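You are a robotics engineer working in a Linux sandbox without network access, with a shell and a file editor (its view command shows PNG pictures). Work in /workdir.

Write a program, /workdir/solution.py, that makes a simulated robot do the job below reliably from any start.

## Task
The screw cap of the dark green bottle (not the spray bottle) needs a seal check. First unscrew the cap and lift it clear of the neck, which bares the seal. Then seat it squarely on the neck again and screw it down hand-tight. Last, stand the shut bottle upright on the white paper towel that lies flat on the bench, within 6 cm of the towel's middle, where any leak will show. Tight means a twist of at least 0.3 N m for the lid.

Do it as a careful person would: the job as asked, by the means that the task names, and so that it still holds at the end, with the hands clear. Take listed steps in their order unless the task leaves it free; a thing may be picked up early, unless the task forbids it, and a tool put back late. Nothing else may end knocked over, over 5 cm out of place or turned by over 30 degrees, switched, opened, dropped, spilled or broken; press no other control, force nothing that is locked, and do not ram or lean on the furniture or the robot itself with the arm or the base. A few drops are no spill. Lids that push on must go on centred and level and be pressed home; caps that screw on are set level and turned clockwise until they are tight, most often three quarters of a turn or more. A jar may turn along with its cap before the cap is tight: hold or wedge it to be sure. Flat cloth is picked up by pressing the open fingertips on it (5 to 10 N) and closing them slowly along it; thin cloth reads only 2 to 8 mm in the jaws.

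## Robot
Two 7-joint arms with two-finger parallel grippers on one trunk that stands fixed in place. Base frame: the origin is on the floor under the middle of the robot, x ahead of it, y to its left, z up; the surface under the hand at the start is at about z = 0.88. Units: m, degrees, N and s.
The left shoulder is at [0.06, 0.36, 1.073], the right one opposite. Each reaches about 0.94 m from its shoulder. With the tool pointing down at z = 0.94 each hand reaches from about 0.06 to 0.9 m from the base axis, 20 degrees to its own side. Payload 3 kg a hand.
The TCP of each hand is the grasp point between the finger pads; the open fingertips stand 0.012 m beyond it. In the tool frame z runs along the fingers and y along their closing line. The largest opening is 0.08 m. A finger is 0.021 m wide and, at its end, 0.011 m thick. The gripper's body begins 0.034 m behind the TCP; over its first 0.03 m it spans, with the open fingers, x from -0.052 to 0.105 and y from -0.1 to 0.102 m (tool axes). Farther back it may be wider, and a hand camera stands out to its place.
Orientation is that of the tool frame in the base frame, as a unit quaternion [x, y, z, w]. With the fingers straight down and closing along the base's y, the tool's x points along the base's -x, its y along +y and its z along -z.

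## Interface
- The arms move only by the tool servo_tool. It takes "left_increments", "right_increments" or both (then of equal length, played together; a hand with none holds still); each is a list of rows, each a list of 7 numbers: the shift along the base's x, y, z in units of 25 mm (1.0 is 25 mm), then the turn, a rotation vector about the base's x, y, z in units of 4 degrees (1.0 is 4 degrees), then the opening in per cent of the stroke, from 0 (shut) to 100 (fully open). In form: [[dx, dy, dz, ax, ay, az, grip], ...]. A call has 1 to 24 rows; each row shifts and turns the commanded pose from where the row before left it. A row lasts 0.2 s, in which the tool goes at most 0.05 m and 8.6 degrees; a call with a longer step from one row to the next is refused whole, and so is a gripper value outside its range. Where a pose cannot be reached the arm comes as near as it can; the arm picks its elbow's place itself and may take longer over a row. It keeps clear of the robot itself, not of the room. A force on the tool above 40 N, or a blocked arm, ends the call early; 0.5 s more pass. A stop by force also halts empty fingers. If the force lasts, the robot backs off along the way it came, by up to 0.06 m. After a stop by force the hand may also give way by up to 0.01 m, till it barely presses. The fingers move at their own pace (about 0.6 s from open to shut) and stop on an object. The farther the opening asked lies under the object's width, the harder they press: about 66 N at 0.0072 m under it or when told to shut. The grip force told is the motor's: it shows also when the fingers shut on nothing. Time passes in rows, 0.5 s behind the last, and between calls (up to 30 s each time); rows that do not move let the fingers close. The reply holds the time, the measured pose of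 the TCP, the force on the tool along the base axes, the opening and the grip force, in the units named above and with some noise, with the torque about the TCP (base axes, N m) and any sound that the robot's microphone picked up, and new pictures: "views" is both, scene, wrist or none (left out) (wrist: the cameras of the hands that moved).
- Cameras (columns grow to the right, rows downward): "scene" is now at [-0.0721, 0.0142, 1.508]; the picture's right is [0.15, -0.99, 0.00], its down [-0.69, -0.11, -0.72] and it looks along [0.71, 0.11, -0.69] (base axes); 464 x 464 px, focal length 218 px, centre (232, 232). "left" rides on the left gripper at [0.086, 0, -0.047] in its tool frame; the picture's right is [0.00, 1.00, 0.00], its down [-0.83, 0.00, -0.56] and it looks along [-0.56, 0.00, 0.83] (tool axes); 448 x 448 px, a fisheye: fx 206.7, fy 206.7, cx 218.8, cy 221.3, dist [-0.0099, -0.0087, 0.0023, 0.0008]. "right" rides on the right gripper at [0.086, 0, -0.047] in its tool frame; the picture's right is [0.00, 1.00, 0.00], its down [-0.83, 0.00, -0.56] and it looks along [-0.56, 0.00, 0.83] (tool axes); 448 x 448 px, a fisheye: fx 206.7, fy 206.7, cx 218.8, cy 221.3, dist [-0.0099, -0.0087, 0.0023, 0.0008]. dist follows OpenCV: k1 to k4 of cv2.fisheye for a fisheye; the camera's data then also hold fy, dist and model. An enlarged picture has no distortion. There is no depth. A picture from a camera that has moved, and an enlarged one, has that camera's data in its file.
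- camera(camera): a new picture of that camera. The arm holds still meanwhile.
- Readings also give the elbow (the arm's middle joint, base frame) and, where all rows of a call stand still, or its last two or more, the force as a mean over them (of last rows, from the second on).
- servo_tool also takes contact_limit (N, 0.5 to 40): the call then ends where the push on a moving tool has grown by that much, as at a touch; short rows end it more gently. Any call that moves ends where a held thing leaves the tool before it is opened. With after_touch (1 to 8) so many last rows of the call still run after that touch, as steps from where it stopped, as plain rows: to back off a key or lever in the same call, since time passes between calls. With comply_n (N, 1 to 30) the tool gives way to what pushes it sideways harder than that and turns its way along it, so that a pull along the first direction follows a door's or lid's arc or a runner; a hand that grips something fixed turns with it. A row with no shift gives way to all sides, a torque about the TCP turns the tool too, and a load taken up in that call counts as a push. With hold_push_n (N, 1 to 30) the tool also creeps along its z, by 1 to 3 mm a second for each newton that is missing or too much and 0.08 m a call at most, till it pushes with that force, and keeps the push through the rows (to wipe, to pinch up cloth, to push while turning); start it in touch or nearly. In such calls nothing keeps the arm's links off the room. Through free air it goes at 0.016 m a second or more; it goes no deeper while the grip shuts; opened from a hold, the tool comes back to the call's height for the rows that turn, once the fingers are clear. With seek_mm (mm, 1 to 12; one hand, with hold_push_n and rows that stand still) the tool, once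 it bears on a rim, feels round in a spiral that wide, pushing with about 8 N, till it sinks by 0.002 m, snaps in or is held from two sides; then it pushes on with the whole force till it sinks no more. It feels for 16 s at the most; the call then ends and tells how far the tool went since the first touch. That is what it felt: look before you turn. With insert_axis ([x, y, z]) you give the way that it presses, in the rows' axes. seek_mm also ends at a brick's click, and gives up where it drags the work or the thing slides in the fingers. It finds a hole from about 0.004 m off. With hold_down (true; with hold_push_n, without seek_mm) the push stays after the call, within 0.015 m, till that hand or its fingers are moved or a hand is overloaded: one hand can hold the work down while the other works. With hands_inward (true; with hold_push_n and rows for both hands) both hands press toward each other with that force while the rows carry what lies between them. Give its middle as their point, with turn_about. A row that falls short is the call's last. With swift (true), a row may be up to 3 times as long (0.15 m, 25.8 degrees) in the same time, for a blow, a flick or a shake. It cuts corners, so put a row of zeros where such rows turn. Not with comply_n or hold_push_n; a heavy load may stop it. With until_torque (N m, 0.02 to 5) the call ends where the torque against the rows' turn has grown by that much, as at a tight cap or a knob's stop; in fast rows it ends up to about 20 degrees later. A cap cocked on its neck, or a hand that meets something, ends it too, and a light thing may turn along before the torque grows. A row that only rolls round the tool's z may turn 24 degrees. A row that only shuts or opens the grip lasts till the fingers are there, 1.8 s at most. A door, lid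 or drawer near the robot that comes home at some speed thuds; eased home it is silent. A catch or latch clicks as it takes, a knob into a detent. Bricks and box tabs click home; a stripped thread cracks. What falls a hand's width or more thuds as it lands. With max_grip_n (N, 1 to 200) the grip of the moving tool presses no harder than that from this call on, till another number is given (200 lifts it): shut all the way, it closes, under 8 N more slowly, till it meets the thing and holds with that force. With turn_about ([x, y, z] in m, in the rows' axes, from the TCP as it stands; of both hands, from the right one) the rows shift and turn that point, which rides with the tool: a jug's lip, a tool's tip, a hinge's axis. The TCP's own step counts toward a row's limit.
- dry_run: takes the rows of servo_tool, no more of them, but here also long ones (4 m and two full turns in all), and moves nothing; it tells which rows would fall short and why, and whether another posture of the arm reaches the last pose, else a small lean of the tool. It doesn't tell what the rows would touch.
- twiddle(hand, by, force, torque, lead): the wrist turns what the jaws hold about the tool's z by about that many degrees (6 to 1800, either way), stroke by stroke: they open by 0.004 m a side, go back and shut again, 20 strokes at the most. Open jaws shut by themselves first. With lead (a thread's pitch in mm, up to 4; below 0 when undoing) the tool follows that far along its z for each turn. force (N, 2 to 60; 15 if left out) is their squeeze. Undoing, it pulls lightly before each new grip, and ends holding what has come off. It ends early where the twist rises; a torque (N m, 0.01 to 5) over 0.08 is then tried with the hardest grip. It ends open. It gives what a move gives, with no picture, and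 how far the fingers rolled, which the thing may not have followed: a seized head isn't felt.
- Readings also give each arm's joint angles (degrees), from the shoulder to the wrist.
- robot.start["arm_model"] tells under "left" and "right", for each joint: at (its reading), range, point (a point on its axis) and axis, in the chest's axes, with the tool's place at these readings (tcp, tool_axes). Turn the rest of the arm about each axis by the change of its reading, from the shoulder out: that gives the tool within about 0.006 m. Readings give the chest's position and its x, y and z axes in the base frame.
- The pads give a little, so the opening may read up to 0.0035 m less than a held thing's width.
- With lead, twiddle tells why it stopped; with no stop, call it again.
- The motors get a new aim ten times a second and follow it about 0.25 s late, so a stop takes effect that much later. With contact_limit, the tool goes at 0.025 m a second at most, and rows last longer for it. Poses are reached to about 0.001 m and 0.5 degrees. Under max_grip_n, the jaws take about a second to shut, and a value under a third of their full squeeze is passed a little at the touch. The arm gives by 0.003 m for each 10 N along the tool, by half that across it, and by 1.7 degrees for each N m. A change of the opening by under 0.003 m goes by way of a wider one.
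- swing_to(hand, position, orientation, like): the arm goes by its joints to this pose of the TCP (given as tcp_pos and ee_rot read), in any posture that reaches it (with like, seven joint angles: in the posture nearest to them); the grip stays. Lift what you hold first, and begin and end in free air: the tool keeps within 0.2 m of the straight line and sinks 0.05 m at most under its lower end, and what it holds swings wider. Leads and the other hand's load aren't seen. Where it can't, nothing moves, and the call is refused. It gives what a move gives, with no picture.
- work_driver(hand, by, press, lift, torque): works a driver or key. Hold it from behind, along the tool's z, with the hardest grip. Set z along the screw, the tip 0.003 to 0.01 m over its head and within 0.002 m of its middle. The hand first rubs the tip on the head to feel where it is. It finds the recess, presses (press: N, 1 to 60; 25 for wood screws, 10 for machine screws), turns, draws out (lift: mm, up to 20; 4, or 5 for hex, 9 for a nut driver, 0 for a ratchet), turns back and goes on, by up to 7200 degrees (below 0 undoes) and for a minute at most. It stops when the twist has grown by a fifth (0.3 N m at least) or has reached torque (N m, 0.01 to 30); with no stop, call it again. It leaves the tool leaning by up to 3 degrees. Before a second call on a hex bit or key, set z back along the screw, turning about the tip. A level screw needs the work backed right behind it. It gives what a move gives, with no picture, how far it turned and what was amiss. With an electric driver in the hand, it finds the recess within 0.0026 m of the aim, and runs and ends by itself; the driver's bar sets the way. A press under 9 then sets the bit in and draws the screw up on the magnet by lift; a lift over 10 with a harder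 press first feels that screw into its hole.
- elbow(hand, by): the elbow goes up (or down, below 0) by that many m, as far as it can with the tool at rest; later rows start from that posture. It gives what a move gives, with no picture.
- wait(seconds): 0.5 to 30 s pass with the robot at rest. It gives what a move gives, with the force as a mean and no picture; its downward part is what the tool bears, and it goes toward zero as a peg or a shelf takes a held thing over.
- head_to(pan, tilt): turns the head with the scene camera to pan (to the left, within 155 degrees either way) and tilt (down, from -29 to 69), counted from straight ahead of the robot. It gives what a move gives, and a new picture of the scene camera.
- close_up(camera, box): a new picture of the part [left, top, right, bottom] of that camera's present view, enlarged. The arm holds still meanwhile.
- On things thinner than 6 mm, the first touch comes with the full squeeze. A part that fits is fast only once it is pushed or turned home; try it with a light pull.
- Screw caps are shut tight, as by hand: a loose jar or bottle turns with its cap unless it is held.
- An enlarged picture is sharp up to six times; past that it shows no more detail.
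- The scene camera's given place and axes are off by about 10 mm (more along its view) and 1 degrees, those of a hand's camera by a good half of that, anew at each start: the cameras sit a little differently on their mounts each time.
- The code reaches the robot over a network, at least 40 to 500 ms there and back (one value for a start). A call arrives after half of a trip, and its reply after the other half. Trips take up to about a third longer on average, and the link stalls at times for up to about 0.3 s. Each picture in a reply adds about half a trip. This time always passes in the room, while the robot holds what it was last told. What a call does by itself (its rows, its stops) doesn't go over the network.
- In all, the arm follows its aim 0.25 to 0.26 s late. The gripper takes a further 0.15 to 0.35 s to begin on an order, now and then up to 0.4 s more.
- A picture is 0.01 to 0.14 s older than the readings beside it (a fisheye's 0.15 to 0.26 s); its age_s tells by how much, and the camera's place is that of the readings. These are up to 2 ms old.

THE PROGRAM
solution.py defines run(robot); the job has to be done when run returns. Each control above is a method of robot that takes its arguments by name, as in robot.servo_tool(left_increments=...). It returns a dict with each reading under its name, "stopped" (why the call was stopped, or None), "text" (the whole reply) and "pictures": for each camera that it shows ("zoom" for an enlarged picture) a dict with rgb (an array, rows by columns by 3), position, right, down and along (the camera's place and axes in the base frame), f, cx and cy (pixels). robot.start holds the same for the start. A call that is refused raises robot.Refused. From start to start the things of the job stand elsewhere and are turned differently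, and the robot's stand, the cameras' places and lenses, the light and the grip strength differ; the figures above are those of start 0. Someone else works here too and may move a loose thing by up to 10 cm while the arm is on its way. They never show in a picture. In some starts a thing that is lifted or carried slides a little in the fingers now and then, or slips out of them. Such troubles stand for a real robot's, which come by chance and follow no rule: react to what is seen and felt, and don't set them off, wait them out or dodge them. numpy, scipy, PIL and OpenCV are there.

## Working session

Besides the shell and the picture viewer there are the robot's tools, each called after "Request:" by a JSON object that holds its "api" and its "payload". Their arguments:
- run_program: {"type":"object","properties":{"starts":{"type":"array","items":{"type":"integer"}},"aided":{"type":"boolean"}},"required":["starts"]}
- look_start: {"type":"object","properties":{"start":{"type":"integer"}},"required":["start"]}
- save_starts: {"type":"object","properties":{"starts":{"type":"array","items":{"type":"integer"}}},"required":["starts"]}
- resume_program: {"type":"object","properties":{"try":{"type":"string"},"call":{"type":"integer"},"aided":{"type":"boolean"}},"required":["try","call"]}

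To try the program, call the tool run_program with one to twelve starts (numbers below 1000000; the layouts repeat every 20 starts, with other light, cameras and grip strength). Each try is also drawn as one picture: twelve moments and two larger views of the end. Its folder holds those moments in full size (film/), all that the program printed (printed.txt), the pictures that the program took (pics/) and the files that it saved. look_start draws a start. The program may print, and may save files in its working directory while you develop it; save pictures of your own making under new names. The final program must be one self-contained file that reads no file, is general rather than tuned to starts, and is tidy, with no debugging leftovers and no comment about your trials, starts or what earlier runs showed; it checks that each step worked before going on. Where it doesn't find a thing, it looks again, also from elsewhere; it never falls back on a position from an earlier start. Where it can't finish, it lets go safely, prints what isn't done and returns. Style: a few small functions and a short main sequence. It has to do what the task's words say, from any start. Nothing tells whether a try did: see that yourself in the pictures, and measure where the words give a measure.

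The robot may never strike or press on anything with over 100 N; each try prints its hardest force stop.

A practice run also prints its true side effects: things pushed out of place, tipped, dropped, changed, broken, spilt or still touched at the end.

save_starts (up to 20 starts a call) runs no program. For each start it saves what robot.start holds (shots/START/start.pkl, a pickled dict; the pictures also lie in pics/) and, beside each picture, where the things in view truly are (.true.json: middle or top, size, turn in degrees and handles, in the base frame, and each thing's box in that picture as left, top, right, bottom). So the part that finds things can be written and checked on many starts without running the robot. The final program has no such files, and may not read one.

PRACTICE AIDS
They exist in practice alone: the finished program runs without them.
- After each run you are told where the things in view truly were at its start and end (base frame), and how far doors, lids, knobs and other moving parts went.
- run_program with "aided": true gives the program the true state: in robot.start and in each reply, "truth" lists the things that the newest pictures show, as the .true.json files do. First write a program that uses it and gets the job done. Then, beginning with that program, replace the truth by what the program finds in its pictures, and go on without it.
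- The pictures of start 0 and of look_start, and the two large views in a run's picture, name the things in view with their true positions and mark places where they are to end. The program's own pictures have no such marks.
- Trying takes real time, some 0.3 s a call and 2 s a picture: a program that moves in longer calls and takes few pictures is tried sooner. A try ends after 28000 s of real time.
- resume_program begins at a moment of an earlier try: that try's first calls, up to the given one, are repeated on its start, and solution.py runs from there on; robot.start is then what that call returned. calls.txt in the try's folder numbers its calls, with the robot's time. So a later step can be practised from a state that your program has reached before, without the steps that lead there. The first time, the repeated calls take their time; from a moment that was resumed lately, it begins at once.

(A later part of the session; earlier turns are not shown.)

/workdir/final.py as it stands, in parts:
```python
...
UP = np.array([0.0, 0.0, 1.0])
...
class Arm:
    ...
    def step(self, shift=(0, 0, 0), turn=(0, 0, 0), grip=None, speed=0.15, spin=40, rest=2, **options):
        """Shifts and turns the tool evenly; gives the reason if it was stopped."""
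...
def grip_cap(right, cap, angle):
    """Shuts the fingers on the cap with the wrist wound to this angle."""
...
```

Request:
{"api": "run_program", "payload": {"starts": [112,113,114,115,116,117,118,119,4012,5013,7021,9032]}}

```text
start 112: the program ran to its end; ended at 165 s after 73 calls; force stops 0; side effects: none; picture: runs/016_start112/film.png
truly, at the start (base frame, m): green cleaner bottle middle [0.564, -0.139, 0.971], turned -29.0 degrees; paper towel middle [0.752, -0.011, 0.886]; lid middle [0.564, -0.139, 1.058], turned -29.0 degrees; felt buffing pad middle [0.68, 0.24, 0.902], turned 0.0 degrees; wax tin lid middle [0.79, 0.14, 0.905], turned 0.0 degrees; tin of cue wax middle [0.79, 0.14, 0.892], turned 0.0 degrees; hand brush middle [0.65, -0.35, 0.919], turned 88.0 degrees; cork sanding block middle [0.69, 0.37, 0.893], turned 75.0 degrees; mixing cup middle [0.82, 0.32, 0.905], turned 0.0 degrees
truly, at the end (base frame, m): green cleaner bottle middle [0.749, -0.013, 0.972], turned -9.0 degrees; paper towel middle [0.752, -0.012, 0.885]; lid middle [0.749, -0.013, 1.059], turned 29.0 degrees; wax tin lid middle [0.79, 0.14, 0.905], turned 0.0 degrees; tin of cue wax middle [0.79, 0.14, 0.892], turned 0.0 degrees; hand brush middle [0.65, -0.35, 0.919], turned 88.0 degrees; felt buffing pad middle [0.68, 0.24, 0.902], turned 0.0 degrees; kitchen scale tare button middle [0.764, -0.255, 0.899], slid to -0.0 (shut 0.0, open 0.002); mixing cup middle [0.91, 0.01, 0.905], turned 0.0 degrees; hardener pump middle [1.028, 0.142, 1.043], slid to -0.0 (shut 0.0, open 0.018); kitchen scale middle [0.85, -0.2, 0.889], turned -90.0 degrees; mixing cup middle [0.82, 0.32, 0.905], turned 0.0 degrees; mixing cup middle [0.98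, 0.0, 0.905], turned 0.0 degrees; resin pump middle [1.028, 0.268, 1.043], slid to -0.0 (shut 0.0, open 0.018); cork sanding block middle [0.69, 0.37, 0.893], turned 75.0 degrees; isopropyl alcohol bottle trigger middle [1.102, -0.02, 1.06], turned to -0.0 degrees (shut 0.0, open 20.0)
truly, parts that move: clamp jaw turns from -23 (shut) to 20 (open) degrees: -0.9 at the start, -0.9 to -0.9 on the way, -0.9 at the end; clamp jaw turns from -25 (shut) to 20 (open) degrees: -0.3 at the start, -0.3 to -0.3 on the way, -0.3 at the end; clamp jaw turns from -23 (shut) to 20 (open) degrees: -0.9 at the start, -0.9 to -0.9 on the way, -0.9 at the end; cross slide slides from 0 (shut) to 8 (open) mm: -0 at the start, -0 to -0 on the way, -0 at the end; kitchen scale tare button slides from 0 (shut) to 2 (open) mm: -0 at the start, -0 to -0 on the way, -0 at the end; hardener pump slides from 0 (shut) to 18 (open) mm: -0 at the start, -0 to -0 on the way, -0 at the end; isopropyl alcohol bottle trigger turns from 0 (shut) to 20 (open) degrees: -0 at the start, -0 to -0 on the way, -0 at the end; resin pump slides from 0 (shut) to 18 (open) mm: -0 at the start, -0 to -0 on the way, -0 at the end

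start 113: the program ran to its end; ended at 228 s after 106 calls; force stops 0; side effects: none; picture: runs/016_start113/film.png
truly, at the start (base frame, m): green cleaner bottle middle [0.614, -0.279, 0.971], turned 1.0 degrees; paper towel middle [0.802, -0.011, 0.886]; lid middle [0.614, -0.279, 1.058], turned 0.0 degrees; hand brush middle [0.7, -0.35, 0.919], turned 88.0 degrees; felt buffing pad middle [0.73, 0.24, 0.902], turned 0.0 degrees
truly, at the end (base frame, m): green cleaner bottle middle [0.807, -0.011, 0.972], turned 21.0 degrees; paper towel middle [0.802, -0.011, 0.885]; lid middle [0.807, -0.011, 1.059], turned 59.0 degrees; wax tin lid middle [0.84, 0.14, 0.905], turned 0.0 degrees; tin of cue wax middle [0.84, 0.14, 0.892], turned 0.0 degrees; hand brush middle [0.7, -0.35, 0.919], turned 88.0 degrees; felt buffing pad middle [0.73, 0.24, 0.902], turned 0.0 degrees; mixing cup middle [0.96, 0.01, 0.905], turned 0.0 degrees; kitchen scale tare button middle [0.814, -0.255, 0.899], slid to -0.0 (shut 0.0, open 0.002); hardener pump middle [1.078, 0.142, 1.043], slid to -0.0 (shut 0.0, open 0.018); kitchen scale middle [0.9, -0.2, 0.889], turned -90.0 degrees; mixing cup middle [0.87, 0.32, 0.905], turned 0.0 degrees; mixing cup middle [1.03, 0.0, 0.905], turned 0.0 degrees; resin pump middle [1.078, 0.268, 1.043], slid to -0.0 (shut 0.0, open 0.018); cork sanding block middle [0.74, 0.37, 0.893], turned 75.0 degrees; epoxy hardener bottle middle [1.1, 0.142, 0.946], turned 90.0 degrees
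truly, parts that move: clamp jaw turns from -25 (shut) to 20 (open) degrees: -0.3 at the start, -0.3 to -0.3 on the way, -0.3 at the end; clamp jaw turns from -23 (shut) to 20 (open) degrees: -0.9 at the start, -0.9 to -0.9 on the way, -0.9 at the end; three-wing lock knob turns from 0 (shut) to 120 (open) degrees: 0 at the start, 0 to 0 on the way, 0 at the end; kitchen scale tare button slides from 0 (shut) to 2 (open) mm: -0 at the start, -0 to -0 on the way, -0 at the end; hardener pump slides from 0 (shut) to 18 (open) mm: -0 at the start, -0 to -0 on the way, -0 at the end; isopropyl alcohol bottle trigger turns from 0 (shut) to 20 (open) degrees: -0 at the start, -0 to -0 on the way, -0 at the end; resin pump slides from 0 (shut) to 18 (open) mm: -0 at the start, -0 to -0 on the way, -0 at the end

start 114: the program ran to its end; ended at 209 s after 96 calls; force stops 0; side effects: none; picture: runs/016_start114/film.png
truly, at the start (base frame, m): green cleaner bottle middle [0.599, -0.073, 0.971], turned 89.0 degrees; paper towel middle [0.802, 0.039, 0.886]; lid middle [0.599, -0.073, 1.058], turned 89.0 degrees; hand brush middle [0.7, -0.3, 0.919], turned 88.0 degrees; felt buffing pad middle [0.73, 0.29, 0.902], turned 0.0 degrees; wax tin lid middle [0.84, 0.19, 0.905], turned 0.0 degrees; cork sanding block middle [0.74, 0.42, 0.893], turned 75.0 degrees; tin of cue wax middle [0.84, 0.19, 0.892], turned 0.0 degrees
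truly, at the end (base frame, m): green cleaner bottle middle [0.81, 0.038, 0.972], turned 107.0 degrees; paper towel middle [0.802, 0.038, 0.885]; lid middle [0.81, 0.038, 1.059], turned 148.0 degrees; wax tin lid middle [0.84, 0.19, 0.905], turned 0.0 degrees; tin of cue wax middle [0.84, 0.19, 0.892], turned 0.0 degrees; hand brush middle [0.7, -0.3, 0.919], turned 88.0 degrees; felt buffing pad middle [0.73, 0.29, 0.902], turned 0.0 degrees; mixing cup middle [0.96, 0.06, 0.905], turned 0.0 degrees; kitchen scale tare button middle [0.814, -0.205, 0.899], slid to -0.0 (shut 0.0, open 0.002); hardener pump middle [1.078, 0.192, 1.043], slid to -0.0 (shut 0.0, open 0.018); kitchen scale middle [0.9, -0.15, 0.889], turned -90.0 degrees; mixing cup middle [1.03, 0.05, 0.905], turned 0.0 degrees; mixing cup middle [0.87, 0.37, 0.905], turned 0.0 degrees; resin pump middle [1.078, 0.318, 1.043], slid to -0.0 (shut 0.0, open 0.018); cork sanding block middle [0.74, 0.42, 0.893], turned 75.0 degrees; isopropyl alcohol bottle trigger middle [1.152, 0.03, 1.06], turned to -0.0 degrees (shut 0.0, open 20.0)
truly, parts that move: clamp jaw turns from -25 (shut) to 20 (open) degrees: -0.3 at the start, -0.3 to -0.3 on the way, -0.3 at the end; kitchen scale tare button slides from 0 (shut) to 2 (open) mm: -0 at the start, -0 to -0 on the way, -0 at the end; hardener pump slides from 0 (shut) to 18 (open) mm: -0 at the start, -0 to -0 on the way, -0 at the end; isopropyl alcohol bottle trigger turns from 0 (shut) to 20 (open) degrees: -0 at the start, -0 to -0 on the way, -0 at the end; resin pump slides from 0 (shut) to 18 (open) mm: -0 at the start, -0 to -0 on the way, -0 at the end

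start 115: the program ran to its end; ended at 223 s after 97 calls; force stops 0; side effects: none; picture: runs/016_start115/film.png
truly, at the start (base frame, m): green cleaner bottle middle [0.581, -0.026, 0.971], turned -59.0 degrees; paper towel middle [0.752, 0.089, 0.886]; lid middle [0.581, -0.026, 1.058], turned -59.0 degrees; hand brush middle [0.65, -0.25, 0.919], turned 88.0 degrees; felt buffing pad middle [0.68, 0.34, 0.902], turned 0.0 degrees; kitchen scale tare button middle [0.764, -0.155, 0.899], slid to -0.0 (shut 0.0, open 0.002); wax tin lid middle [0.79, 0.24, 0.905], turned 0.0 degrees; cork sanding block middle [0.69, 0.47, 0.893], turned 75.0 degrees; tin of cue wax middle [0.79, 0.24, 0.892], turned 0.0 degrees; mixing cup middle [0.82, 0.42, 0.905], turned 0.0 degrees; steel joint pin middle [0.77, 0.551, 0.926], turned 0.0 degrees; kitchen scale middle [0.85, -0.1, 0.889], turned -90.0 degrees; pliers middle [0.787, -0.342, 0.888], turned 70.0 degrees
truly, at the end (base frame, m): green cleaner bottle middle [0.757, 0.081, 0.972], turned -42.0 degrees; paper towel middle [0.752, 0.089, 0.885]; lid middle [0.757, 0.081, 1.059], turned -5.0 degrees; wax tin lid middle [0.79, 0.24, 0.905], turned 0.0 degrees; tin of cue wax middle [0.79, 0.24, 0.892], turned 0.0 degrees; hand brush middle [0.65, -0.25, 0.919], turned 88.0 degrees; felt buffing pad middle [0.68, 0.34, 0.902], turned 0.0 degrees; kitchen scale tare button middle [0.764, -0.155, 0.899], slid to -0.0 (shut 0.0, open 0.002); mixing cup middle [0.91, 0.11, 0.905], turned 0.0 degrees; hardener pump middle [1.028, 0.242, 1.043], slid to -0.0 (shut 0.0, open 0.018); kitchen scale middle [0.85, -0.1, 0.889], turned -90.0 degrees; mixing cup middle [0.98, 0.1, 0.905], turned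 0.0 degrees; mixing cup middle [0.82, 0.42, 0.905], turned 0.0 degrees; resin pump middle [1.028, 0.368, 1.043], slid to -0.0 (shut 0.0, open 0.018); cork sanding block middle [0.69, 0.47, 0.893], turned 75.0 degrees; isopropyl alcohol bottle trigger middle [1.102, 0.08, 1.06], turned to -0.0 degrees (shut 0.0, open 20.0)
truly, parts that move: kitchen scale tare button slides from 0 (shut) to 2 (open) mm: -0 at the start, -0 to -0 on the way, -0 at the end; hardener pump slides from 0 (shut) to 18 (open) mm: -0 at the start, -0 to -0 on the way, -0 at the end; isopropyl alcohol bottle trigger turns from 0 (shut) to 20 (open) degrees: -0 at the start, -0 to -0 on the way, -0 at the end; resin pump slides from 0 (shut) to 18 (open) mm: -0 at the start, -0 to -0 on the way, -0 at the end

start 116: the program ran to its end; ended at 153 s after 73 calls; force stops 0; side effects: none; picture: runs/016_start116/film.png
truly, at the start (base frame, m): green cleaner bottle middle [0.485, 0.132, 0.971], turned -90.0 degrees; paper towel middle [0.752, 0.039, 0.886]; lid middle [0.485, 0.132, 1.058], turned -90.0 degrees; cork sanding block middle [0.69, 0.42, 0.893], turned 75.0 degrees; felt buffing pad middle [0.68, 0.29, 0.902], turned 0.0 degrees; hand brush middle [0.65, -0.3, 0.919], turned 88.0 degrees; steel joint pin middle [0.77, 0.501, 0.926], turned 0.0 degrees; steel joint pin middle [0.77, 0.527, 0.926], turned 0.0 degrees; brass joint pin middle [0.77, 0.553, 0.926], turned 0.0 degrees; mixing cup middle [0.82, 0.37, 0.905], turned 0.0 degrees; drilled pin block middle [0.77, 0.54, 0.894], turned 0.0 degrees; wax tin lid middle [0.79, 0.19, 0.905], turned 0.0 degrees; tin of cue wax middle [0.79, 0.19, 0.892], turned 0.0 degrees
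truly, at the end (base frame, m): green cleaner bottle middle [0.754, 0.043, 0.972], turned -70.0 degrees; paper towel middle [0.752, 0.039, 0.885]; lid middle [0.754, 0.043, 1.059], turned -32.0 degrees; wax tin lid middle [0.79, 0.19, 0.905], turned 0.0 degrees; tin of cue wax middle [0.79, 0.19, 0.892], turned 0.0 degrees; hand brush middle [0.65, -0.3, 0.919], turned 88.0 degrees; felt buffing pad middle [0.68, 0.29, 0.902], turned 0.0 degrees; kitchen scale tare button middle [0.764, -0.205, 0.899], slid to -0.0 (shut 0.0, open 0.002); mixing cup middle [0.91, 0.06, 0.905], turned 0.0 degrees; hardener pump middle [1.028, 0.192, 1.043], slid to -0.0 (shut 0.0, open 0.018); kitchen scale middle [0.85, -0.15, 0.889], turned -90.0 degrees; mixing cup middle [0.82, 0.37, 0.905], turned 0.0 degrees; mixing cup middle [0.98, 0.05, 0.905], turned 0.0 degrees; resin pump middle [1.028, 0.318, 1.043], slid to -0.0 (shut 0.0, open 0.018); cork sanding block middle [0.69, 0.42, 0.893], turned 75.0 degrees; epoxy hardener bottle middle [1.05, 0.192, 0.946], turned 90.0 degrees
truly, parts that move: clamp jaw turns from -25 (shut) to 20 (open) degrees: -0.3 at the start, -0.3 to -0.3 on the way, -0.3 at the end; readout on-off button slides from 0 (shut) to 2 (open) mm: -0 at the start, -0 to -0 on the way, -0 at the end; readout unit button slides from 0 (shut) to 2 (open) mm: -0 at the start, -0 to -0 on the way, -0 at the end; clamp jaw turns from -23 (shut) to 20 (open) degrees: -0.9 at the start, -0.9 to -0.9 on the way, -0.9 at the end; kitchen scale tare button slides from 0 (shut) to 2 (open) mm: -0 at the start, -0 to -0 on the way, -0 at the end; hardener pump slides from 0 (shut) to 18 (open) mm: -0 at the start, -0 to -0 on the way, -0 at the end; isopropyl alcohol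 bottle trigger turns from 0 (shut) to 20 (open) degrees: -0 at the start, -0 to -0 on the way, -0 at the end; resin pump slides from 0 (shut) to 18 (open) mm: -0 at the start, -0 to -0 on the way, -0 at the end

start 117: the program ran to its end; ended at 177 s after 74 calls; force stops 0; side effects: none; picture: runs/016_start117/film.png
truly, at the start (base frame, m): green cleaner bottle middle [0.425, 0.028, 0.971], turned -97.0 degrees; paper towel middle [0.752, 0.039, 0.886]; hand brush middle [0.65, -0.3, 0.919], turned 88.0 degrees; lid middle [0.425, 0.028, 1.058], turned -97.0 degrees; felt buffing pad middle [0.68, 0.29, 0.902], turned 0.0 degrees; cork sanding block middle [0.69, 0.42, 0.893], turned 75.0 degrees; pliers middle [0.787, -0.392, 0.888], turned 70.0 degrees; wax tin lid middle [0.79, 0.19, 0.905], turned 0.0 degrees
truly, at the end (base frame, m): green cleaner bottle middle [0.751, 0.04, 0.972], turned -72.0 degrees; paper towel middle [0.752, 0.038, 0.885]; lid middle [0.751, 0.04, 1.059], turned -32.0 degrees; wax tin lid middle [0.79, 0.19, 0.905], turned 0.0 degrees; tin of cue wax middle [0.79, 0.19, 0.892], turned 0.0 degrees; hand brush middle [0.65, -0.3, 0.919], turned 88.0 degrees; felt buffing pad middle [0.68, 0.29, 0.902], turned 0.0 degrees; kitchen scale tare button middle [0.764, -0.205, 0.899], slid to -0.0 (shut 0.0, open 0.002); mixing cup middle [0.91, 0.06, 0.905], turned 0.0 degrees; hardener pump middle [1.028, 0.192, 1.043], slid to -0.0 (shut 0.0, open 0.018); kitchen scale middle [0.85, -0.15, 0.889], turned -90.0 degrees; mixing cup middle [0.82, 0.37, 0.905], turned 0.0 degrees; mixing cup middle [0.98, 0.05, 0.905], turned 0.0 degrees; resin pump middle [1.028, 0.318, 1.043], slid to -0.0 (shut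 0.0, open 0.018); cork sanding block middle [0.69, 0.42, 0.893], turned 75.0 degrees; epoxy hardener bottle middle [1.05, 0.192, 0.946], turned 90.0 degrees
truly, parts that move: clamp jaw turns from -25 (shut) to 20 (open) degrees: -0.3 at the start, -0.3 to -0.3 on the way, -0.3 at the end; clamp jaw turns from -23 (shut) to 20 (open) degrees: -0.9 at the start, -0.9 to -0.9 on the way, -0.9 at the end; kitchen scale tare button slides from 0 (shut) to 2 (open) mm: -0 at the start, -0 to -0 on the way, -0 at the end; hardener pump slides from 0 (shut) to 18 (open) mm: -0 at the start, -0 to -0 on the way, -0 at the end; isopropyl alcohol bottle trigger turns from 0 (shut) to 20 (open) degrees: -0 at the start, -0 to -0 on the way, -0 at the end; resin pump slides from 0 (shut) to 18 (open) mm: -0 at the start, -0 to -0 on the way, -0 at the end

start 118: the program ran to its end; ended at 168 s after 75 calls; force stops 0; side effects: none; picture: runs/016_start118/film.png
truly, at the start (base frame, m): green cleaner bottle middle [0.514, 0.125, 0.971], turned -40.0 degrees; paper towel middle [0.752, 0.039, 0.886]; lid middle [0.514, 0.125, 1.058], turned -40.0 degrees; hand brush middle [0.65, -0.3, 0.919], turned 88.0 degrees; felt buffing pad middle [0.68, 0.29, 0.902], turned 0.0 degrees
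truly, at the end (base frame, m): green cleaner bottle middle [0.757, 0.032, 0.972], turned -26.0 degrees; paper towel middle [0.752, 0.039, 0.885]; lid middle [0.757, 0.032, 1.059], turned 9.0 degrees; wax tin lid middle [0.79, 0.19, 0.905], turned 0.0 degrees; tin of cue wax middle [0.79, 0.19, 0.892], turned 0.0 degrees; hand brush middle [0.65, -0.3, 0.919], turned 88.0 degrees; felt buffing pad middle [0.68, 0.29, 0.902], turned 0.0 degrees; kitchen scale tare button middle [0.764, -0.205, 0.899], slid to -0.0 (shut 0.0, open 0.002); mixing cup middle [0.91, 0.06, 0.905], turned 0.0 degrees; hardener pump middle [1.028, 0.192, 1.043], slid to -0.0 (shut 0.0, open 0.018); kitchen scale middle [0.85, -0.15, 0.889], turned -90.0 degrees; mixing cup middle [0.98, 0.05, 0.905], turned 0.0 degrees; mixing cup middle [0.82, 0.37, 0.905], turned 0.0 degrees; resin pump middle [1.028, 0.318, 1.043], slid to -0.0 (shut 0.0, open 0.018); cork sanding block middle [0.69, 0.42, 0.893], turned 75.0 degrees; isopropyl alcohol bottle trigger middle [1.102, 0.03, 1.06], turned to -0.0 degrees (shut 0.0, open 20.0)
truly, parts that move: clamp jaw turns from -25 (shut) to 20 (open) degrees: -0.3 at the start, -0.3 to -0.3 on the way, -0.3 at the end; clamp jaw turns from -23 (shut) to 20 (open) degrees: -0.9 at the start, -0.9 to -0.9 on the way, -0.9 at the end; kitchen scale tare button slides from 0 (shut) to 2 (open) mm: -0 at the start, -0 to -0 on the way, -0 at the end; hardener pump slides from 0 (shut) to 18 (open) mm: -0 at the start, -0 to -0 on the way, -0 at the end; isopropyl alcohol bottle trigger turns from 0 (shut) to 20 (open) degrees: -0 at the start, -0 to -0 on the way, -0 at the end; resin pump slides from 0 (shut) to 18 (open) mm: -0 at the start, -0 to -0 on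 the way, -0 at the end

start 119: the program ran to its end; ended at 154 s after 74 calls; force stops 0; side effects: none; picture: runs/016_start119/film.png
truly, at the start (base frame, m): green cleaner bottle middle [0.485, -0.016, 0.971], turned -81.0 degrees; paper towel middle [0.802, -0.011, 0.886]; lid middle [0.485, -0.016, 1.058], turned -81.0 degrees; hand brush middle [0.7, -0.35, 0.919], turned 88.0 degrees; felt buffing pad middle [0.73, 0.24, 0.902], turned 0.0 degrees; cork sanding block middle [0.74, 0.37, 0.893], turned 75.0 degrees
truly, at the end (base frame, m): green cleaner bottle middle [0.805, -0.01, 0.972], turned -67.0 degrees; paper towel middle [0.802, -0.011, 0.885]; lid middle [0.805, -0.01, 1.059], turned -25.0 degrees; wax tin lid middle [0.84, 0.14, 0.905], turned 0.0 degrees; tin of cue wax middle [0.84, 0.14, 0.892], turned 0.0 degrees; hand brush middle [0.7, -0.35, 0.919], turned 88.0 degrees; felt buffing pad middle [0.73, 0.24, 0.902], turned 0.0 degrees; mixing cup middle [0.96, 0.01, 0.905], turned 0.0 degrees; kitchen scale tare button middle [0.814, -0.255, 0.899], slid to -0.0 (shut 0.0, open 0.002); hardener pump middle [1.078, 0.142, 1.043], slid to -0.0 (shut 0.0, open 0.018); kitchen scale middle [0.9, -0.2, 0.889], turned -90.0 degrees; mixing cup middle [0.87, 0.32, 0.905], turned 0.0 degrees; mixing cup middle [1.03, 0.0, 0.905], turned 0.0 degrees; resin pump middle [1.078, 0.268, 1.043], slid to -0.0 (shut 0.0, open 0.018); cork sanding block middle [0.74, 0.37, 0.893], turned 75.0 degrees; epoxy hardener bottle middle [1.1, 0.142, 0.946], turned 90.0 degrees
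truly, parts that move: clamp jaw turns from -25 (shut) to 20 (open) degrees: -0.3 at the start, -0.3 to -0.3 on the way, -0.3 at the end; three-wing lock knob turns from 0 (shut) to 120 (open) degrees: 0 at the start, 0 to 0 on the way, 0 at the end; clamp jaw turns from -23 (shut) to 20 (open) degrees: -0.9 at the start, -0.9 to -0.9 on the way, -0.9 at the end; kitchen scale tare button slides from 0 (shut) to 2 (open) mm: -0 at the start, -0 to -0 on the way, -0 at the end; hardener pump slides from 0 (shut) to 18 (open) mm: -0 at the start, -0 to -0 on the way, -0 at the end; isopropyl alcohol bottle trigger turns from 0 (shut) to 20 (open) degrees: -0 at the start, -0 to -0 on the way, -0 at the end; resin pump slides from 0 (shut) to 18 (open) mm: -0 at the start, -0 to -0 on the way, -0 at the end

start 4012: the program ran to its end; ended at 218 s after 97 calls; force stops 0; side effects: none; picture: runs/016_start4012/film.png
truly, at the start (base frame, m): green cleaner bottle middle [0.564, -0.139, 0.971], turned -29.0 degrees; paper towel middle [0.752, -0.011, 0.886]; lid middle [0.564, -0.139, 1.058], turned -29.0 degrees; felt buffing pad middle [0.68, 0.24, 0.902], turned 0.0 degrees; wax tin lid middle [0.79, 0.14, 0.905], turned 0.0 degrees; tin of cue wax middle [0.79, 0.14, 0.892], turned 0.0 degrees; hand brush middle [0.65, -0.35, 0.919], turned 88.0 degrees; cork sanding block middle [0.69, 0.37, 0.893], turned 75.0 degrees; mixing cup middle [0.82, 0.32, 0.905], turned 0.0 degrees; mixing cup middle [0.91, 0.01, 0.905], turned 0.0 degrees
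truly, at the end (base frame, m): green cleaner bottle middle [0.755, -0.011, 0.972], turned -7.0 degrees; paper towel middle [0.752, -0.012, 0.885]; lid middle [0.755, -0.011, 1.059], turned 34.0 degrees; wax tin lid middle [0.79, 0.14, 0.905], turned 0.0 degrees; tin of cue wax middle [0.79, 0.14, 0.892], turned 0.0 degrees; hand brush middle [0.65, -0.35, 0.919], turned 88.0 degrees; felt buffing pad middle [0.68, 0.24, 0.902], turned 0.0 degrees; kitchen scale tare button middle [0.764, -0.255, 0.899], slid to -0.0 (shut 0.0, open 0.002); mixing cup middle [0.91, 0.01, 0.905], turned 0.0 degrees; hardener pump middle [1.028, 0.142, 1.043], slid to -0.0 (shut 0.0, open 0.018); kitchen scale middle [0.85, -0.2, 0.889], turned -90.0 degrees; mixing cup middle [0.82, 0.32, 0.905], turned 0.0 degrees; mixing cup middle [0.98, 0.0, 0.905], turned 0.0 degrees; resin pump middle [1.028, 0.268, 1.043], slid to -0.0 (shut 0.0, open 0.018); cork sanding block middle [0.69, 0.37, 0.893], turned 75.0 degrees; epoxy hardener bottle middle [1.05, 0.142, 0.946], turned 90.0 degrees
truly, parts that move: clamp jaw turns from -25 (shut) to 20 (open) degrees: -0.3 at the start, -0.3 to -0.3 on the way, -0.3 at the end; clamp jaw turns from -23 (shut) to 20 (open) degrees: -0.9 at the start, -0.9 to -0.9 on the way, -0.9 at the end; three-wing lock knob turns from 0 (shut) to 120 (open) degrees: 0 at the start, 0 to 0 on the way, 0 at the end; cross slide slides from 0 (shut) to 8 (open) mm: -0 at the start, -0 to -0 on the way, -0 at the end; carriage thumbscrew turns from 0 (shut) to 120 (open) degrees: 0 at the start, 0 to 0 on the way, 0 at the end; kitchen scale tare button slides from 0 (shut) to 2 (open) mm: -0 at the start, -0 to -0 on the way, -0 at the end; hardener pump slides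 from 0 (shut) to 18 (open) mm: -0 at the start, -0 to -0 on the way, -0 at the end; isopropyl alcohol bottle trigger turns from 0 (shut) to 20 (open) degrees: -0 at the start, -0 to -0 on the way, -0 at the end

start 5013: the program ran to its end; ended at 244 s after 98 calls; force stops 0; side effects: none; picture: runs/016_start5013/film.png
truly, at the start (base frame, m): green cleaner bottle middle [0.614, -0.279, 0.971], turned 1.0 degrees; paper towel middle [0.802, -0.011, 0.886]; lid middle [0.614, -0.279, 1.058], turned 0.0 degrees; hand brush middle [0.7, -0.35, 0.919], turned 88.0 degrees; felt buffing pad middle [0.73, 0.24, 0.902], turned 0.0 degrees
truly, at the end (base frame, m): green cleaner bottle middle [0.806, -0.012, 0.972], turned 20.0 degrees; paper towel middle [0.802, -0.012, 0.885]; lid middle [0.806, -0.012, 1.059], turned 62.0 degrees; wax tin lid middle [0.84, 0.14, 0.905], turned 0.0 degrees; tin of cue wax middle [0.84, 0.14, 0.892], turned 0.0 degrees; hand brush middle [0.7, -0.35, 0.919], turned 88.0 degrees; felt buffing pad middle [0.73, 0.24, 0.902], turned 0.0 degrees; mixing cup middle [0.96, 0.01, 0.905], turned 0.0 degrees; kitchen scale tare button middle [0.814, -0.255, 0.899], slid to -0.0 (shut 0.0, open 0.002); hardener pump middle [1.078, 0.142, 1.043], slid to -0.0 (shut 0.0, open 0.018); kitchen scale middle [0.9, -0.2, 0.889], turned -90.0 degrees; mixing cup middle [0.87, 0.32, 0.905], turned 0.0 degrees; mixing cup middle [1.03, 0.0, 0.905], turned 0.0 degrees; resin pump middle [1.078, 0.268, 1.043], slid to -0.0 (shut 0.0, open 0.018); cork sanding block middle [0.74, 0.37, 0.893], turned 75.0 degrees; epoxy hardener bottle middle [1.1, 0.142, 0.946], turned 90.0 degrees
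truly, parts that move: clamp jaw turns from -25 (shut) to 20 (open) degrees: -0.3 at the start, -0.3 to -0.3 on the way, -0.3 at the end; clamp jaw turns from -23 (shut) to 20 (open) degrees: -0.9 at the start, -0.9 to -0.9 on the way, -0.9 at the end; three-wing lock knob turns from 0 (shut) to 120 (open) degrees: 0 at the start, 0 to 0 on the way, 0 at the end; kitchen scale tare button slides from 0 (shut) to 2 (open) mm: -0 at the start, -0 to -0 on the way, -0 at the end; hardener pump slides from 0 (shut) to 18 (open) mm: -0 at the start, -0 to -0 on the way, -0 at the end; isopropyl alcohol bottle trigger turns from 0 (shut) to 20 (open) degrees: -0 at the start, -0 to -0 on the way, -0 at the end; resin pump slides from 0 (shut) to 18 (open) mm: -0 at the start, -0 to -0 on the way, -0 at the end

start 7021: the program ran to its end; ended at 292 s after 100 calls; force stops 0; side effects: none; picture: runs/016_start7021/film.png
truly, at the start (base frame, m): green cleaner bottle middle [0.541, -0.086, 0.971], turned -170.0 degrees; paper towel middle [0.702, -0.011, 0.886]; lid middle [0.541, -0.086, 1.058], turned -170.0 degrees; hand brush middle [0.6, -0.35, 0.919], turned 88.0 degrees; felt buffing pad middle [0.63, 0.24, 0.902], turned 0.0 degrees; cork sanding block middle [0.64, 0.37, 0.893], turned 75.0 degrees; wax tin lid middle [0.74, 0.14, 0.905], turned 0.0 degrees; tin of cue wax middle [0.74, 0.14, 0.892], turned 0.0 degrees; mixing cup middle [0.77, 0.32, 0.905], turned 0.0 degrees; steel joint pin middle [0.72, 0.451, 0.926], turned 0.0 degrees; steel joint pin middle [0.72, 0.477, 0.926], turned 0.0 degrees; kitchen scale tare button middle [0.714, -0.255, 0.899], slid to -0.0 (shut 0.0, open 0.002); brass joint pin middle [0.72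, 0.503, 0.926], turned 0.0 degrees; drilled pin block middle [0.72, 0.49, 0.894], turned 0.0 degrees; resin pump middle [0.978, 0.268, 1.043], slid to -0.0 (shut 0.0, open 0.018); hardener pump middle [0.978, 0.142, 1.043], slid to -0.0 (shut 0.0, open 0.018)
truly, at the end (base frame, m): green cleaner bottle middle [0.707, -0.016, 0.972], turned -144.0 degrees; paper towel middle [0.702, -0.012, 0.885]; lid middle [0.707, -0.016, 1.059], turned -107.0 degrees; wax tin lid middle [0.74, 0.14, 0.905], turned 0.0 degrees; tin of cue wax middle [0.74, 0.14, 0.892], turned 0.0 degrees; hand brush middle [0.6, -0.35, 0.919], turned 88.0 degrees; felt buffing pad middle [0.63, 0.24, 0.902], turned 0.0 degrees; mixing cup middle [0.86, 0.01, 0.905], turned 0.0 degrees; kitchen scale tare button middle [0.714, -0.255, 0.899], slid to -0.0 (shut 0.0, open 0.002); hardener pump middle [0.978, 0.142, 1.043], slid to -0.0 (shut 0.0, open 0.018); kitchen scale middle [0.8, -0.2, 0.889], turned -90.0 degrees; mixing cup middle [0.93, 0.0, 0.905], turned 0.0 degrees; mixing cup middle [0.77, 0.32, 0.905], turned 0.0 degrees; resin pump middle [0.978, 0.268, 1.043], slid to -0.0 (shut 0.0, open 0.018); cork sanding block middle [0.64, 0.37, 0.893], turned 75.0 degrees; isopropyl alcohol bottle trigger middle [1.052, -0.02, 1.06], turned to -0.0 degrees (shut 0.0, open 20.0)
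truly, parts that move: kitchen scale tare button slides from 0 (shut) to 2 (open) mm: -0 at the start, -0 to -0 on the way, -0 at the end; resin pump slides from 0 (shut) to 18 (open) mm: -0 at the start, -0 to -0 on the way, -0 at the end; hardener pump slides from 0 (shut) to 18 (open) mm: -0 at the start, -0 to -0 on the way, -0 at the end; clamp jaw turns from -23 (shut) to 20 (open) degrees: -0.9 at the start, -0.9 to -0.9 on the way, -0.9 at the end; clamp jaw turns from -25 (shut) to 20 (open) degrees: -0.3 at the start, -0.3 to -0.3 on the way, -0.3 at the end; clamp jaw turns from -23 (shut) to 20 (open) degrees: -0.9 at the start, -0.9 to -0.9 on the way, -0.9 at the end; isopropyl alcohol bottle trigger turns from 0 (shut) to 20 (open) degrees: -0 at the start, -0 to -0 on the way, -0 at the end

start 9032: the program ran to its end; ended at 172 s after 72 calls; force stops 0; side effects: none; picture: runs/016_start9032/film.png
truly, at the start (base frame, m): green cleaner bottle middle [0.564, -0.139, 0.971], turned -29.0 degrees; paper towel middle [0.752, -0.011, 0.886]; lid middle [0.564, -0.139, 1.058], turned -29.0 degrees; hand brush middle [0.65, -0.35, 0.919], turned 88.0 degrees; felt buffing pad middle [0.68, 0.24, 0.902], turned 0.0 degrees; wax tin lid middle [0.79, 0.14, 0.905], turned 0.0 degrees; tin of cue wax middle [0.79, 0.14, 0.892], turned 0.0 degrees; cork sanding block middle [0.69, 0.37, 0.893], turned 75.0 degrees
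truly, at the end (base frame, m): green cleaner bottle middle [0.752, -0.016, 0.972], turned -9.0 degrees; paper towel middle [0.752, -0.011, 0.885]; lid middle [0.752, -0.016, 1.059], turned 32.0 degrees; wax tin lid middle [0.79, 0.14, 0.905], turned 0.0 degrees; tin of cue wax middle [0.79, 0.14, 0.892], turned 0.0 degrees; hand brush middle [0.65, -0.35, 0.919], turned 88.0 degrees; felt buffing pad middle [0.68, 0.24, 0.902], turned 0.0 degrees; kitchen scale tare button middle [0.764, -0.255, 0.899], slid to -0.0 (shut 0.0, open 0.002); mixing cup middle [0.91, 0.01, 0.905], turned 0.0 degrees; hardener pump middle [1.028, 0.142, 1.043], slid to -0.0 (shut 0.0, open 0.018); kitchen scale middle [0.85, -0.2, 0.889], turned -90.0 degrees; mixing cup middle [0.98, 0.0, 0.905], turned 0.0 degrees; mixing cup middle [0.82, 0.32, 0.905], turned 0.0 degrees; resin pump middle [1.028, 0.268, 1.043], slid to -0.0 (shut 0.0, open 0.018); cork sanding block middle [0.69, 0.37, 0.893], turned 75.0 degrees; isopropyl alcohol bottle trigger middle [1.102, -0.02, 1.06], turned to -0.0 degrees (shut 0.0, open 20.0)
truly, parts that move: clamp jaw turns from -25 (shut) to 20 (open) degrees: -0.3 at the start, -0.3 to -0.3 on the way, -0.3 at the end; clamp jaw turns from -23 (shut) to 20 (open) degrees: -0.9 at the start, -0.9 to -0.9 on the way, -0.9 at the end; three-wing lock knob turns from 0 (shut) to 120 (open) degrees: 0 at the start, 0 to 0 on the way, 0 at the end; cross slide slides from 0 (shut) to 8 (open) mm: -0 at the start, -0 to -0 on the way, -0 at the end; carriage thumbscrew turns from 0 (shut) to 120 (open) degrees: 0 at the start, 0 to 0 on the way, 0 at the end; kitchen scale tare button slides from 0 (shut) to 2 (open) mm: -0 at the start, -0 to -0 on the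 way, -0 at the end; isopropyl alcohol bottle trigger turns from 0 (shut) to 20 (open) degrees: -0 at the start, -0 to -0 on the way, -0 at the end; hardener pump slides from 0 (shut) to 18 (open) mm: -0 at the start, -0 to -0 on the way, -0 at the end
```

```bash
cd /workdir && cat runs/016_*/printed.txt | wc -c; for s in 113 5013; do echo $s; awk '{printf "%s ", substr($4,1,1)}' runs/016_start$s/calls.txt; echo; done; ls runs/016_start113/film runs/016_start113/pics | head -50; cmp runs/016_start113/solution.py final.py && echo same
```

```text
0
113
s s s h h s s c s c s c s c s c s c s c s s s s s s s s s s s h s s s h h s c s s c s c s c s c s c s s c s s c s s c s s c s s s s s s s s s s s s s s s s s s s s s s s s s c s s s s s s s s s s s s s s s c s c 
5013
s s h h s s c s c s c s c s c s c s c s s s s s s s s s s s h s s c s c s c s c s c s s c s s c s s c s s c s s s s s s s s s s s s s s s s s s s s s s s s s c s s s s s s s s s s s s s s s c s c 
runs/016_start113/film:
00_0s.png
01_8s.png
02_31s.png
03_49s.png
04_64s.png
05_76s.png
06_94s.png
07_124s.png
08_147s.png
09_167s.png
10_198s.png
11_228s.png

runs/016_start113/pics:
000_left.json
000_left.png
000_right.json
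000_right.png
000_scene.json
000_scene.png
005_scene.json
005_scene.png
006_scene.json
006_scene.png
009_right.json
009_right.png
012_right.json
012_right.png
014_right.json
014_right.png
017_right.json
017_right.png
019_right.json
019_right.png
022_right.json
022_right.png
024_right.json
024_right.png
040_scene.json
040_scene.png
045_scene.json
045_scene.png
046_scene.json
046_scene.png
049_right.json
049_right.png
053_right.json
053_right.png
056_right.json
same
```

View /workdir/runs/016_start113/film.png

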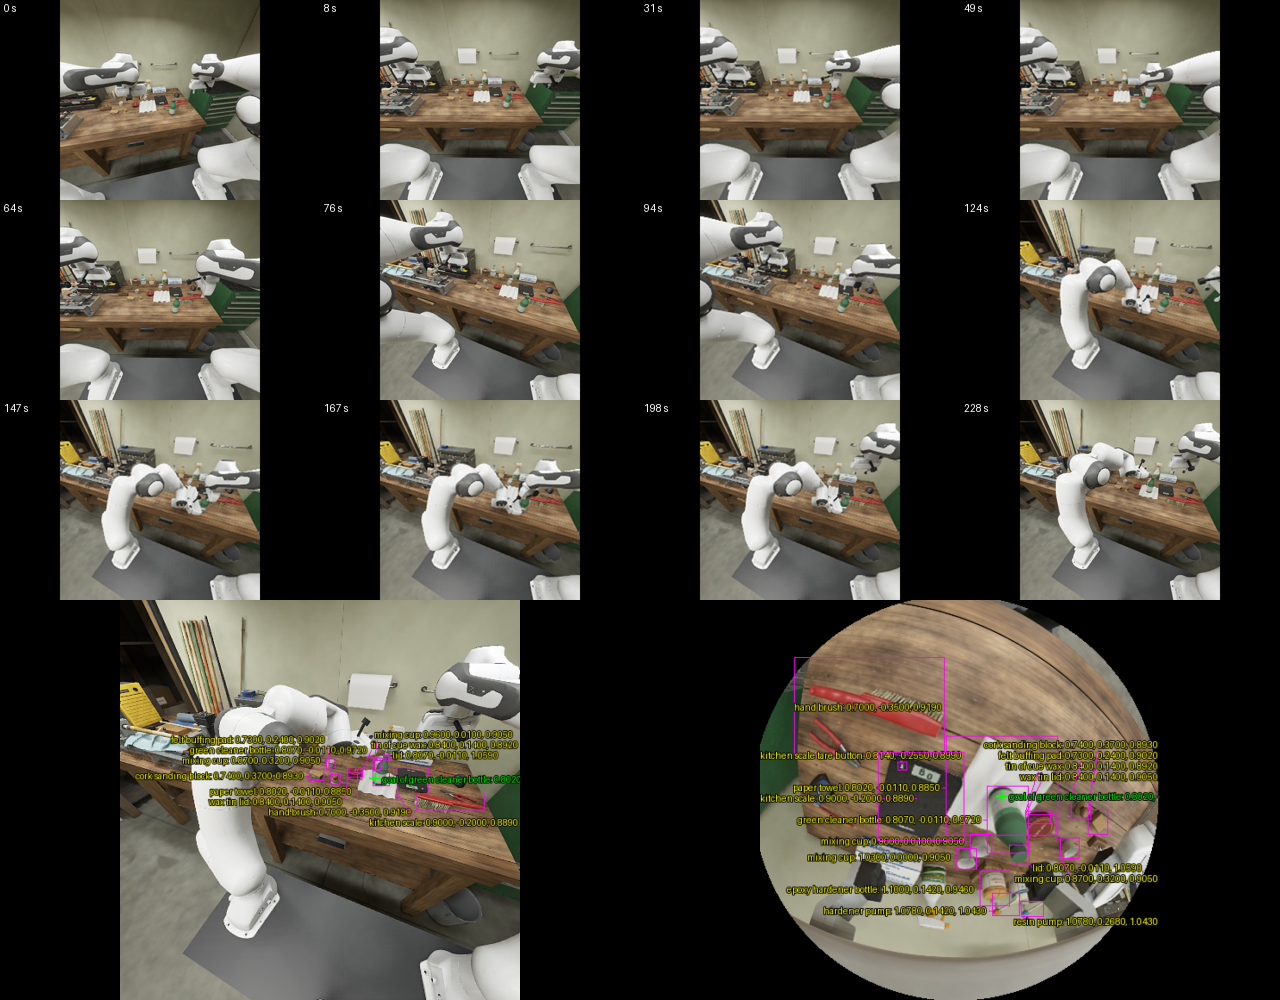

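```bash
cd /workdir && cat > part_tight.py <<'EOF'

_screw_down = screw_down
def screw_down(right, cap):
    turned = _screw_down(right, cap)
    print("turned", round(turned), "twist at rest", right.twist)
    right.step(grip=right.loose, rest=5)
    grip_cap(right, right.pos, right.wrist)
    out = []
    for _ in range(14):
        right.step(turn=UP * 1.5, spin=10, rest=4)
        out.append(round(float(right.twist), 2))
    print("undoing twist per 1.5 deg:", out)
    raise SystemExit
_run = run
def run(robot):
    try:
        _run(robot)
    except SystemExit:
        pass
EOF
cat final.py part_tight.py > solution.py
```

```text
(no output)
```

Request:
{"api": "run_program", "payload": {"starts": [100,110,118], "aided": true}}

```text
start 100: the program ran to its end; ended at 134 s after 67 calls; force stops 0; side effects: cleaner bottle is still touched; cleaner bottle/cap is still touched; picture: runs/017_start100/film.png
truly, at the start (base frame, m): green cleaner bottle middle [0.469, 0.013, 0.971], turned -45.0 degrees; paper towel middle [0.702, -0.011, 0.886]; lid middle [0.469, 0.013, 1.058], turned -45.0 degrees; hand brush middle [0.6, -0.35, 0.919], turned 88.0 degrees; felt buffing pad middle [0.63, 0.24, 0.902], turned 0.0 degrees; cork sanding block middle [0.64, 0.37, 0.893], turned 75.0 degrees; steel joint pin middle [0.72, 0.451, 0.926], turned 0.0 degrees; mixing cup middle [0.77, 0.32, 0.905], turned 0.0 degrees; steel joint pin middle [0.72, 0.477, 0.926], turned 0.0 degrees; wax tin lid middle [0.74, 0.14, 0.905], turned 0.0 degrees; kitchen scale middle [0.8, -0.2, 0.889], turned -90.0 degrees; brass joint pin middle [0.72, 0.503, 0.926], turned 0.0 degrees
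truly, at the end (base frame, m): green cleaner bottle middle [0.472, 0.014, 0.972], turned -45.0 degrees; paper towel middle [0.702, -0.011, 0.886]; lid middle [0.472, 0.014, 1.059], turned 14.0 degrees; felt buffing pad middle [0.63, 0.24, 0.902], turned 0.0 degrees; wax tin lid middle [0.74, 0.14, 0.905], turned 0.0 degrees; tin of cue wax middle [0.74, 0.14, 0.892], turned 0.0 degrees; hand brush middle [0.6, -0.35, 0.919], turned 88.0 degrees; kitchen scale tare button middle [0.714, -0.255, 0.899], slid to -0.0 (shut 0.0, open 0.002); mixing cup middle [0.86, 0.01, 0.905], turned 0.0 degrees; kitchen scale middle [0.8, -0.2, 0.889], turned -90.0 degrees; cork sanding block middle [0.64, 0.37, 0.893], turned 75.0 degrees; mixing cup middle [0.77, 0.32, 0.905], turned 0.0 degrees
truly, parts that move: clamp jaw turns from -25 (shut) to 20 (open) degrees: -0.3 at the start, -0.3 to -0.3 on the way, -0.3 at the end; readout unit button slides from 0 (shut) to 2 (open) mm: -0 at the start, -0 to -0 on the way, -0 at the end; readout on-off button slides from 0 (shut) to 2 (open) mm: -0 at the start, -0 to -0 on the way, -0 at the end; clamp jaw turns from -23 (shut) to 20 (open) degrees: -0.9 at the start, -0.9 to -0.9 on the way, -0.9 at the end; cross slide slides from 0 (shut) to 8 (open) mm: -0 at the start, -0 to -0 on the way, -0 at the end; three-wing lock knob turns from 0 (shut) to 120 (open) degrees: 0 at the start, 0 to 0 on the way, 0 at the end; kitchen scale tare button slides from 0 (shut) to 2 (open) mm: -0 at the start, -0 to -0 on the way, -0 at the end
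turned 270 twist at rest 0.54
undoing twist per 1.5 deg: [-0.34, -0.54, -0.53, -0.49, -0.48, -0.4, -0.39, -0.35, -0.3, -0.25, -0.25, -0.2, -0.16, -0.11]

start 110: the program ran to its end; ended at 144 s after 68 calls; force stops 0; side effects: cleaner bottle is still touched; cleaner bottle/cap is still touched; picture: runs/017_start110/film.png
truly, at the start (base frame, m): green cleaner bottle middle [0.475, -0.16, 0.971], turned -176.0 degrees; paper towel middle [0.752, 0.089, 0.886]; lid middle [0.475, -0.16, 1.058], turned -176.0 degrees; hand brush middle [0.65, -0.25, 0.919], turned 88.0 degrees; felt buffing pad middle [0.68, 0.34, 0.902], turned 0.0 degrees; wax tin lid middle [0.79, 0.24, 0.905], turned 0.0 degrees
truly, at the end (base frame, m): green cleaner bottle middle [0.478, -0.158, 0.972], turned -177.0 degrees; paper towel middle [0.752, 0.089, 0.886]; lid middle [0.479, -0.158, 1.059], turned -115.0 degrees; hand brush middle [0.65, -0.25, 0.919], turned 88.0 degrees; kitchen scale tare button middle [0.764, -0.155, 0.899], slid to -0.0 (shut 0.0, open 0.002); pliers middle [0.787, -0.342, 0.888], turned 70.0 degrees; kitchen scale middle [0.85, -0.1, 0.889], turned -90.0 degrees
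truly, parts that move: kitchen scale tare button slides from 0 (shut) to 2 (open) mm: -0 at the start, -0 to -0 on the way, -0 at the end
turned 259 twist at rest 0.51
undoing twist per 1.5 deg: [-0.34, -0.48, -0.47, -0.43, -0.4, -0.33, -0.33, -0.31, -0.23, -0.21, -0.13, -0.11, -0.07, -0.07]

start 118: the program ran to its end; ended at 141 s after 68 calls; force stops 0; side effects: cleaner bottle is still touched; cleaner bottle/cap is still touched; picture: runs/017_start118/film.png
truly, at the start (base frame, m): green cleaner bottle middle [0.514, 0.125, 0.971], turned -40.0 degrees; paper towel middle [0.752, 0.039, 0.886]; lid middle [0.514, 0.125, 1.058], turned -40.0 degrees; hand brush middle [0.65, -0.3, 0.919], turned 88.0 degrees; felt buffing pad middle [0.68, 0.29, 0.902], turned 0.0 degrees
truly, at the end (base frame, m): green cleaner bottle middle [0.514, 0.126, 0.972], turned -41.0 degrees; paper towel middle [0.752, 0.039, 0.886]; lid middle [0.515, 0.127, 1.059], turned 21.0 degrees; felt buffing pad middle [0.68, 0.29, 0.902], turned 0.0 degrees; wax tin lid middle [0.79, 0.19, 0.905], turned 0.0 degrees; tin of cue wax middle [0.79, 0.19, 0.892], turned 0.0 degrees; cork sanding block middle [0.69, 0.42, 0.893], turned 75.0 degrees; mixing cup middle [0.82, 0.37, 0.905], turned 0.0 degrees; mixing cup middle [0.91, 0.06, 0.905], turned 0.0 degrees; hand brush middle [0.65, -0.3, 0.919], turned 88.0 degrees; kitchen scale tare button middle [0.764, -0.205, 0.899], slid to -0.0 (shut 0.0, open 0.002); kitchen scale middle [0.85, -0.15, 0.889], turned -90.0 degrees
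truly, parts that move: clamp jaw turns from -25 (shut) to 20 (open) degrees: -0.3 at the start, -0.3 to -0.3 on the way, -0.3 at the end; clamp jaw turns from -23 (shut) to 20 (open) degrees: -0.9 at the start, -0.9 to -0.9 on the way, -0.9 at the end; kitchen scale tare button slides from 0 (shut) to 2 (open) mm: -0 at the start, -0 to -0 on the way, -0 at the end
turned 254 twist at rest 0.51
undoing twist per 1.5 deg: [-0.32, -0.49, -0.5, -0.4, -0.38, -0.38, -0.29, -0.31, -0.2, -0.14, -0.18, -0.16, -0.09, -0.03]
```

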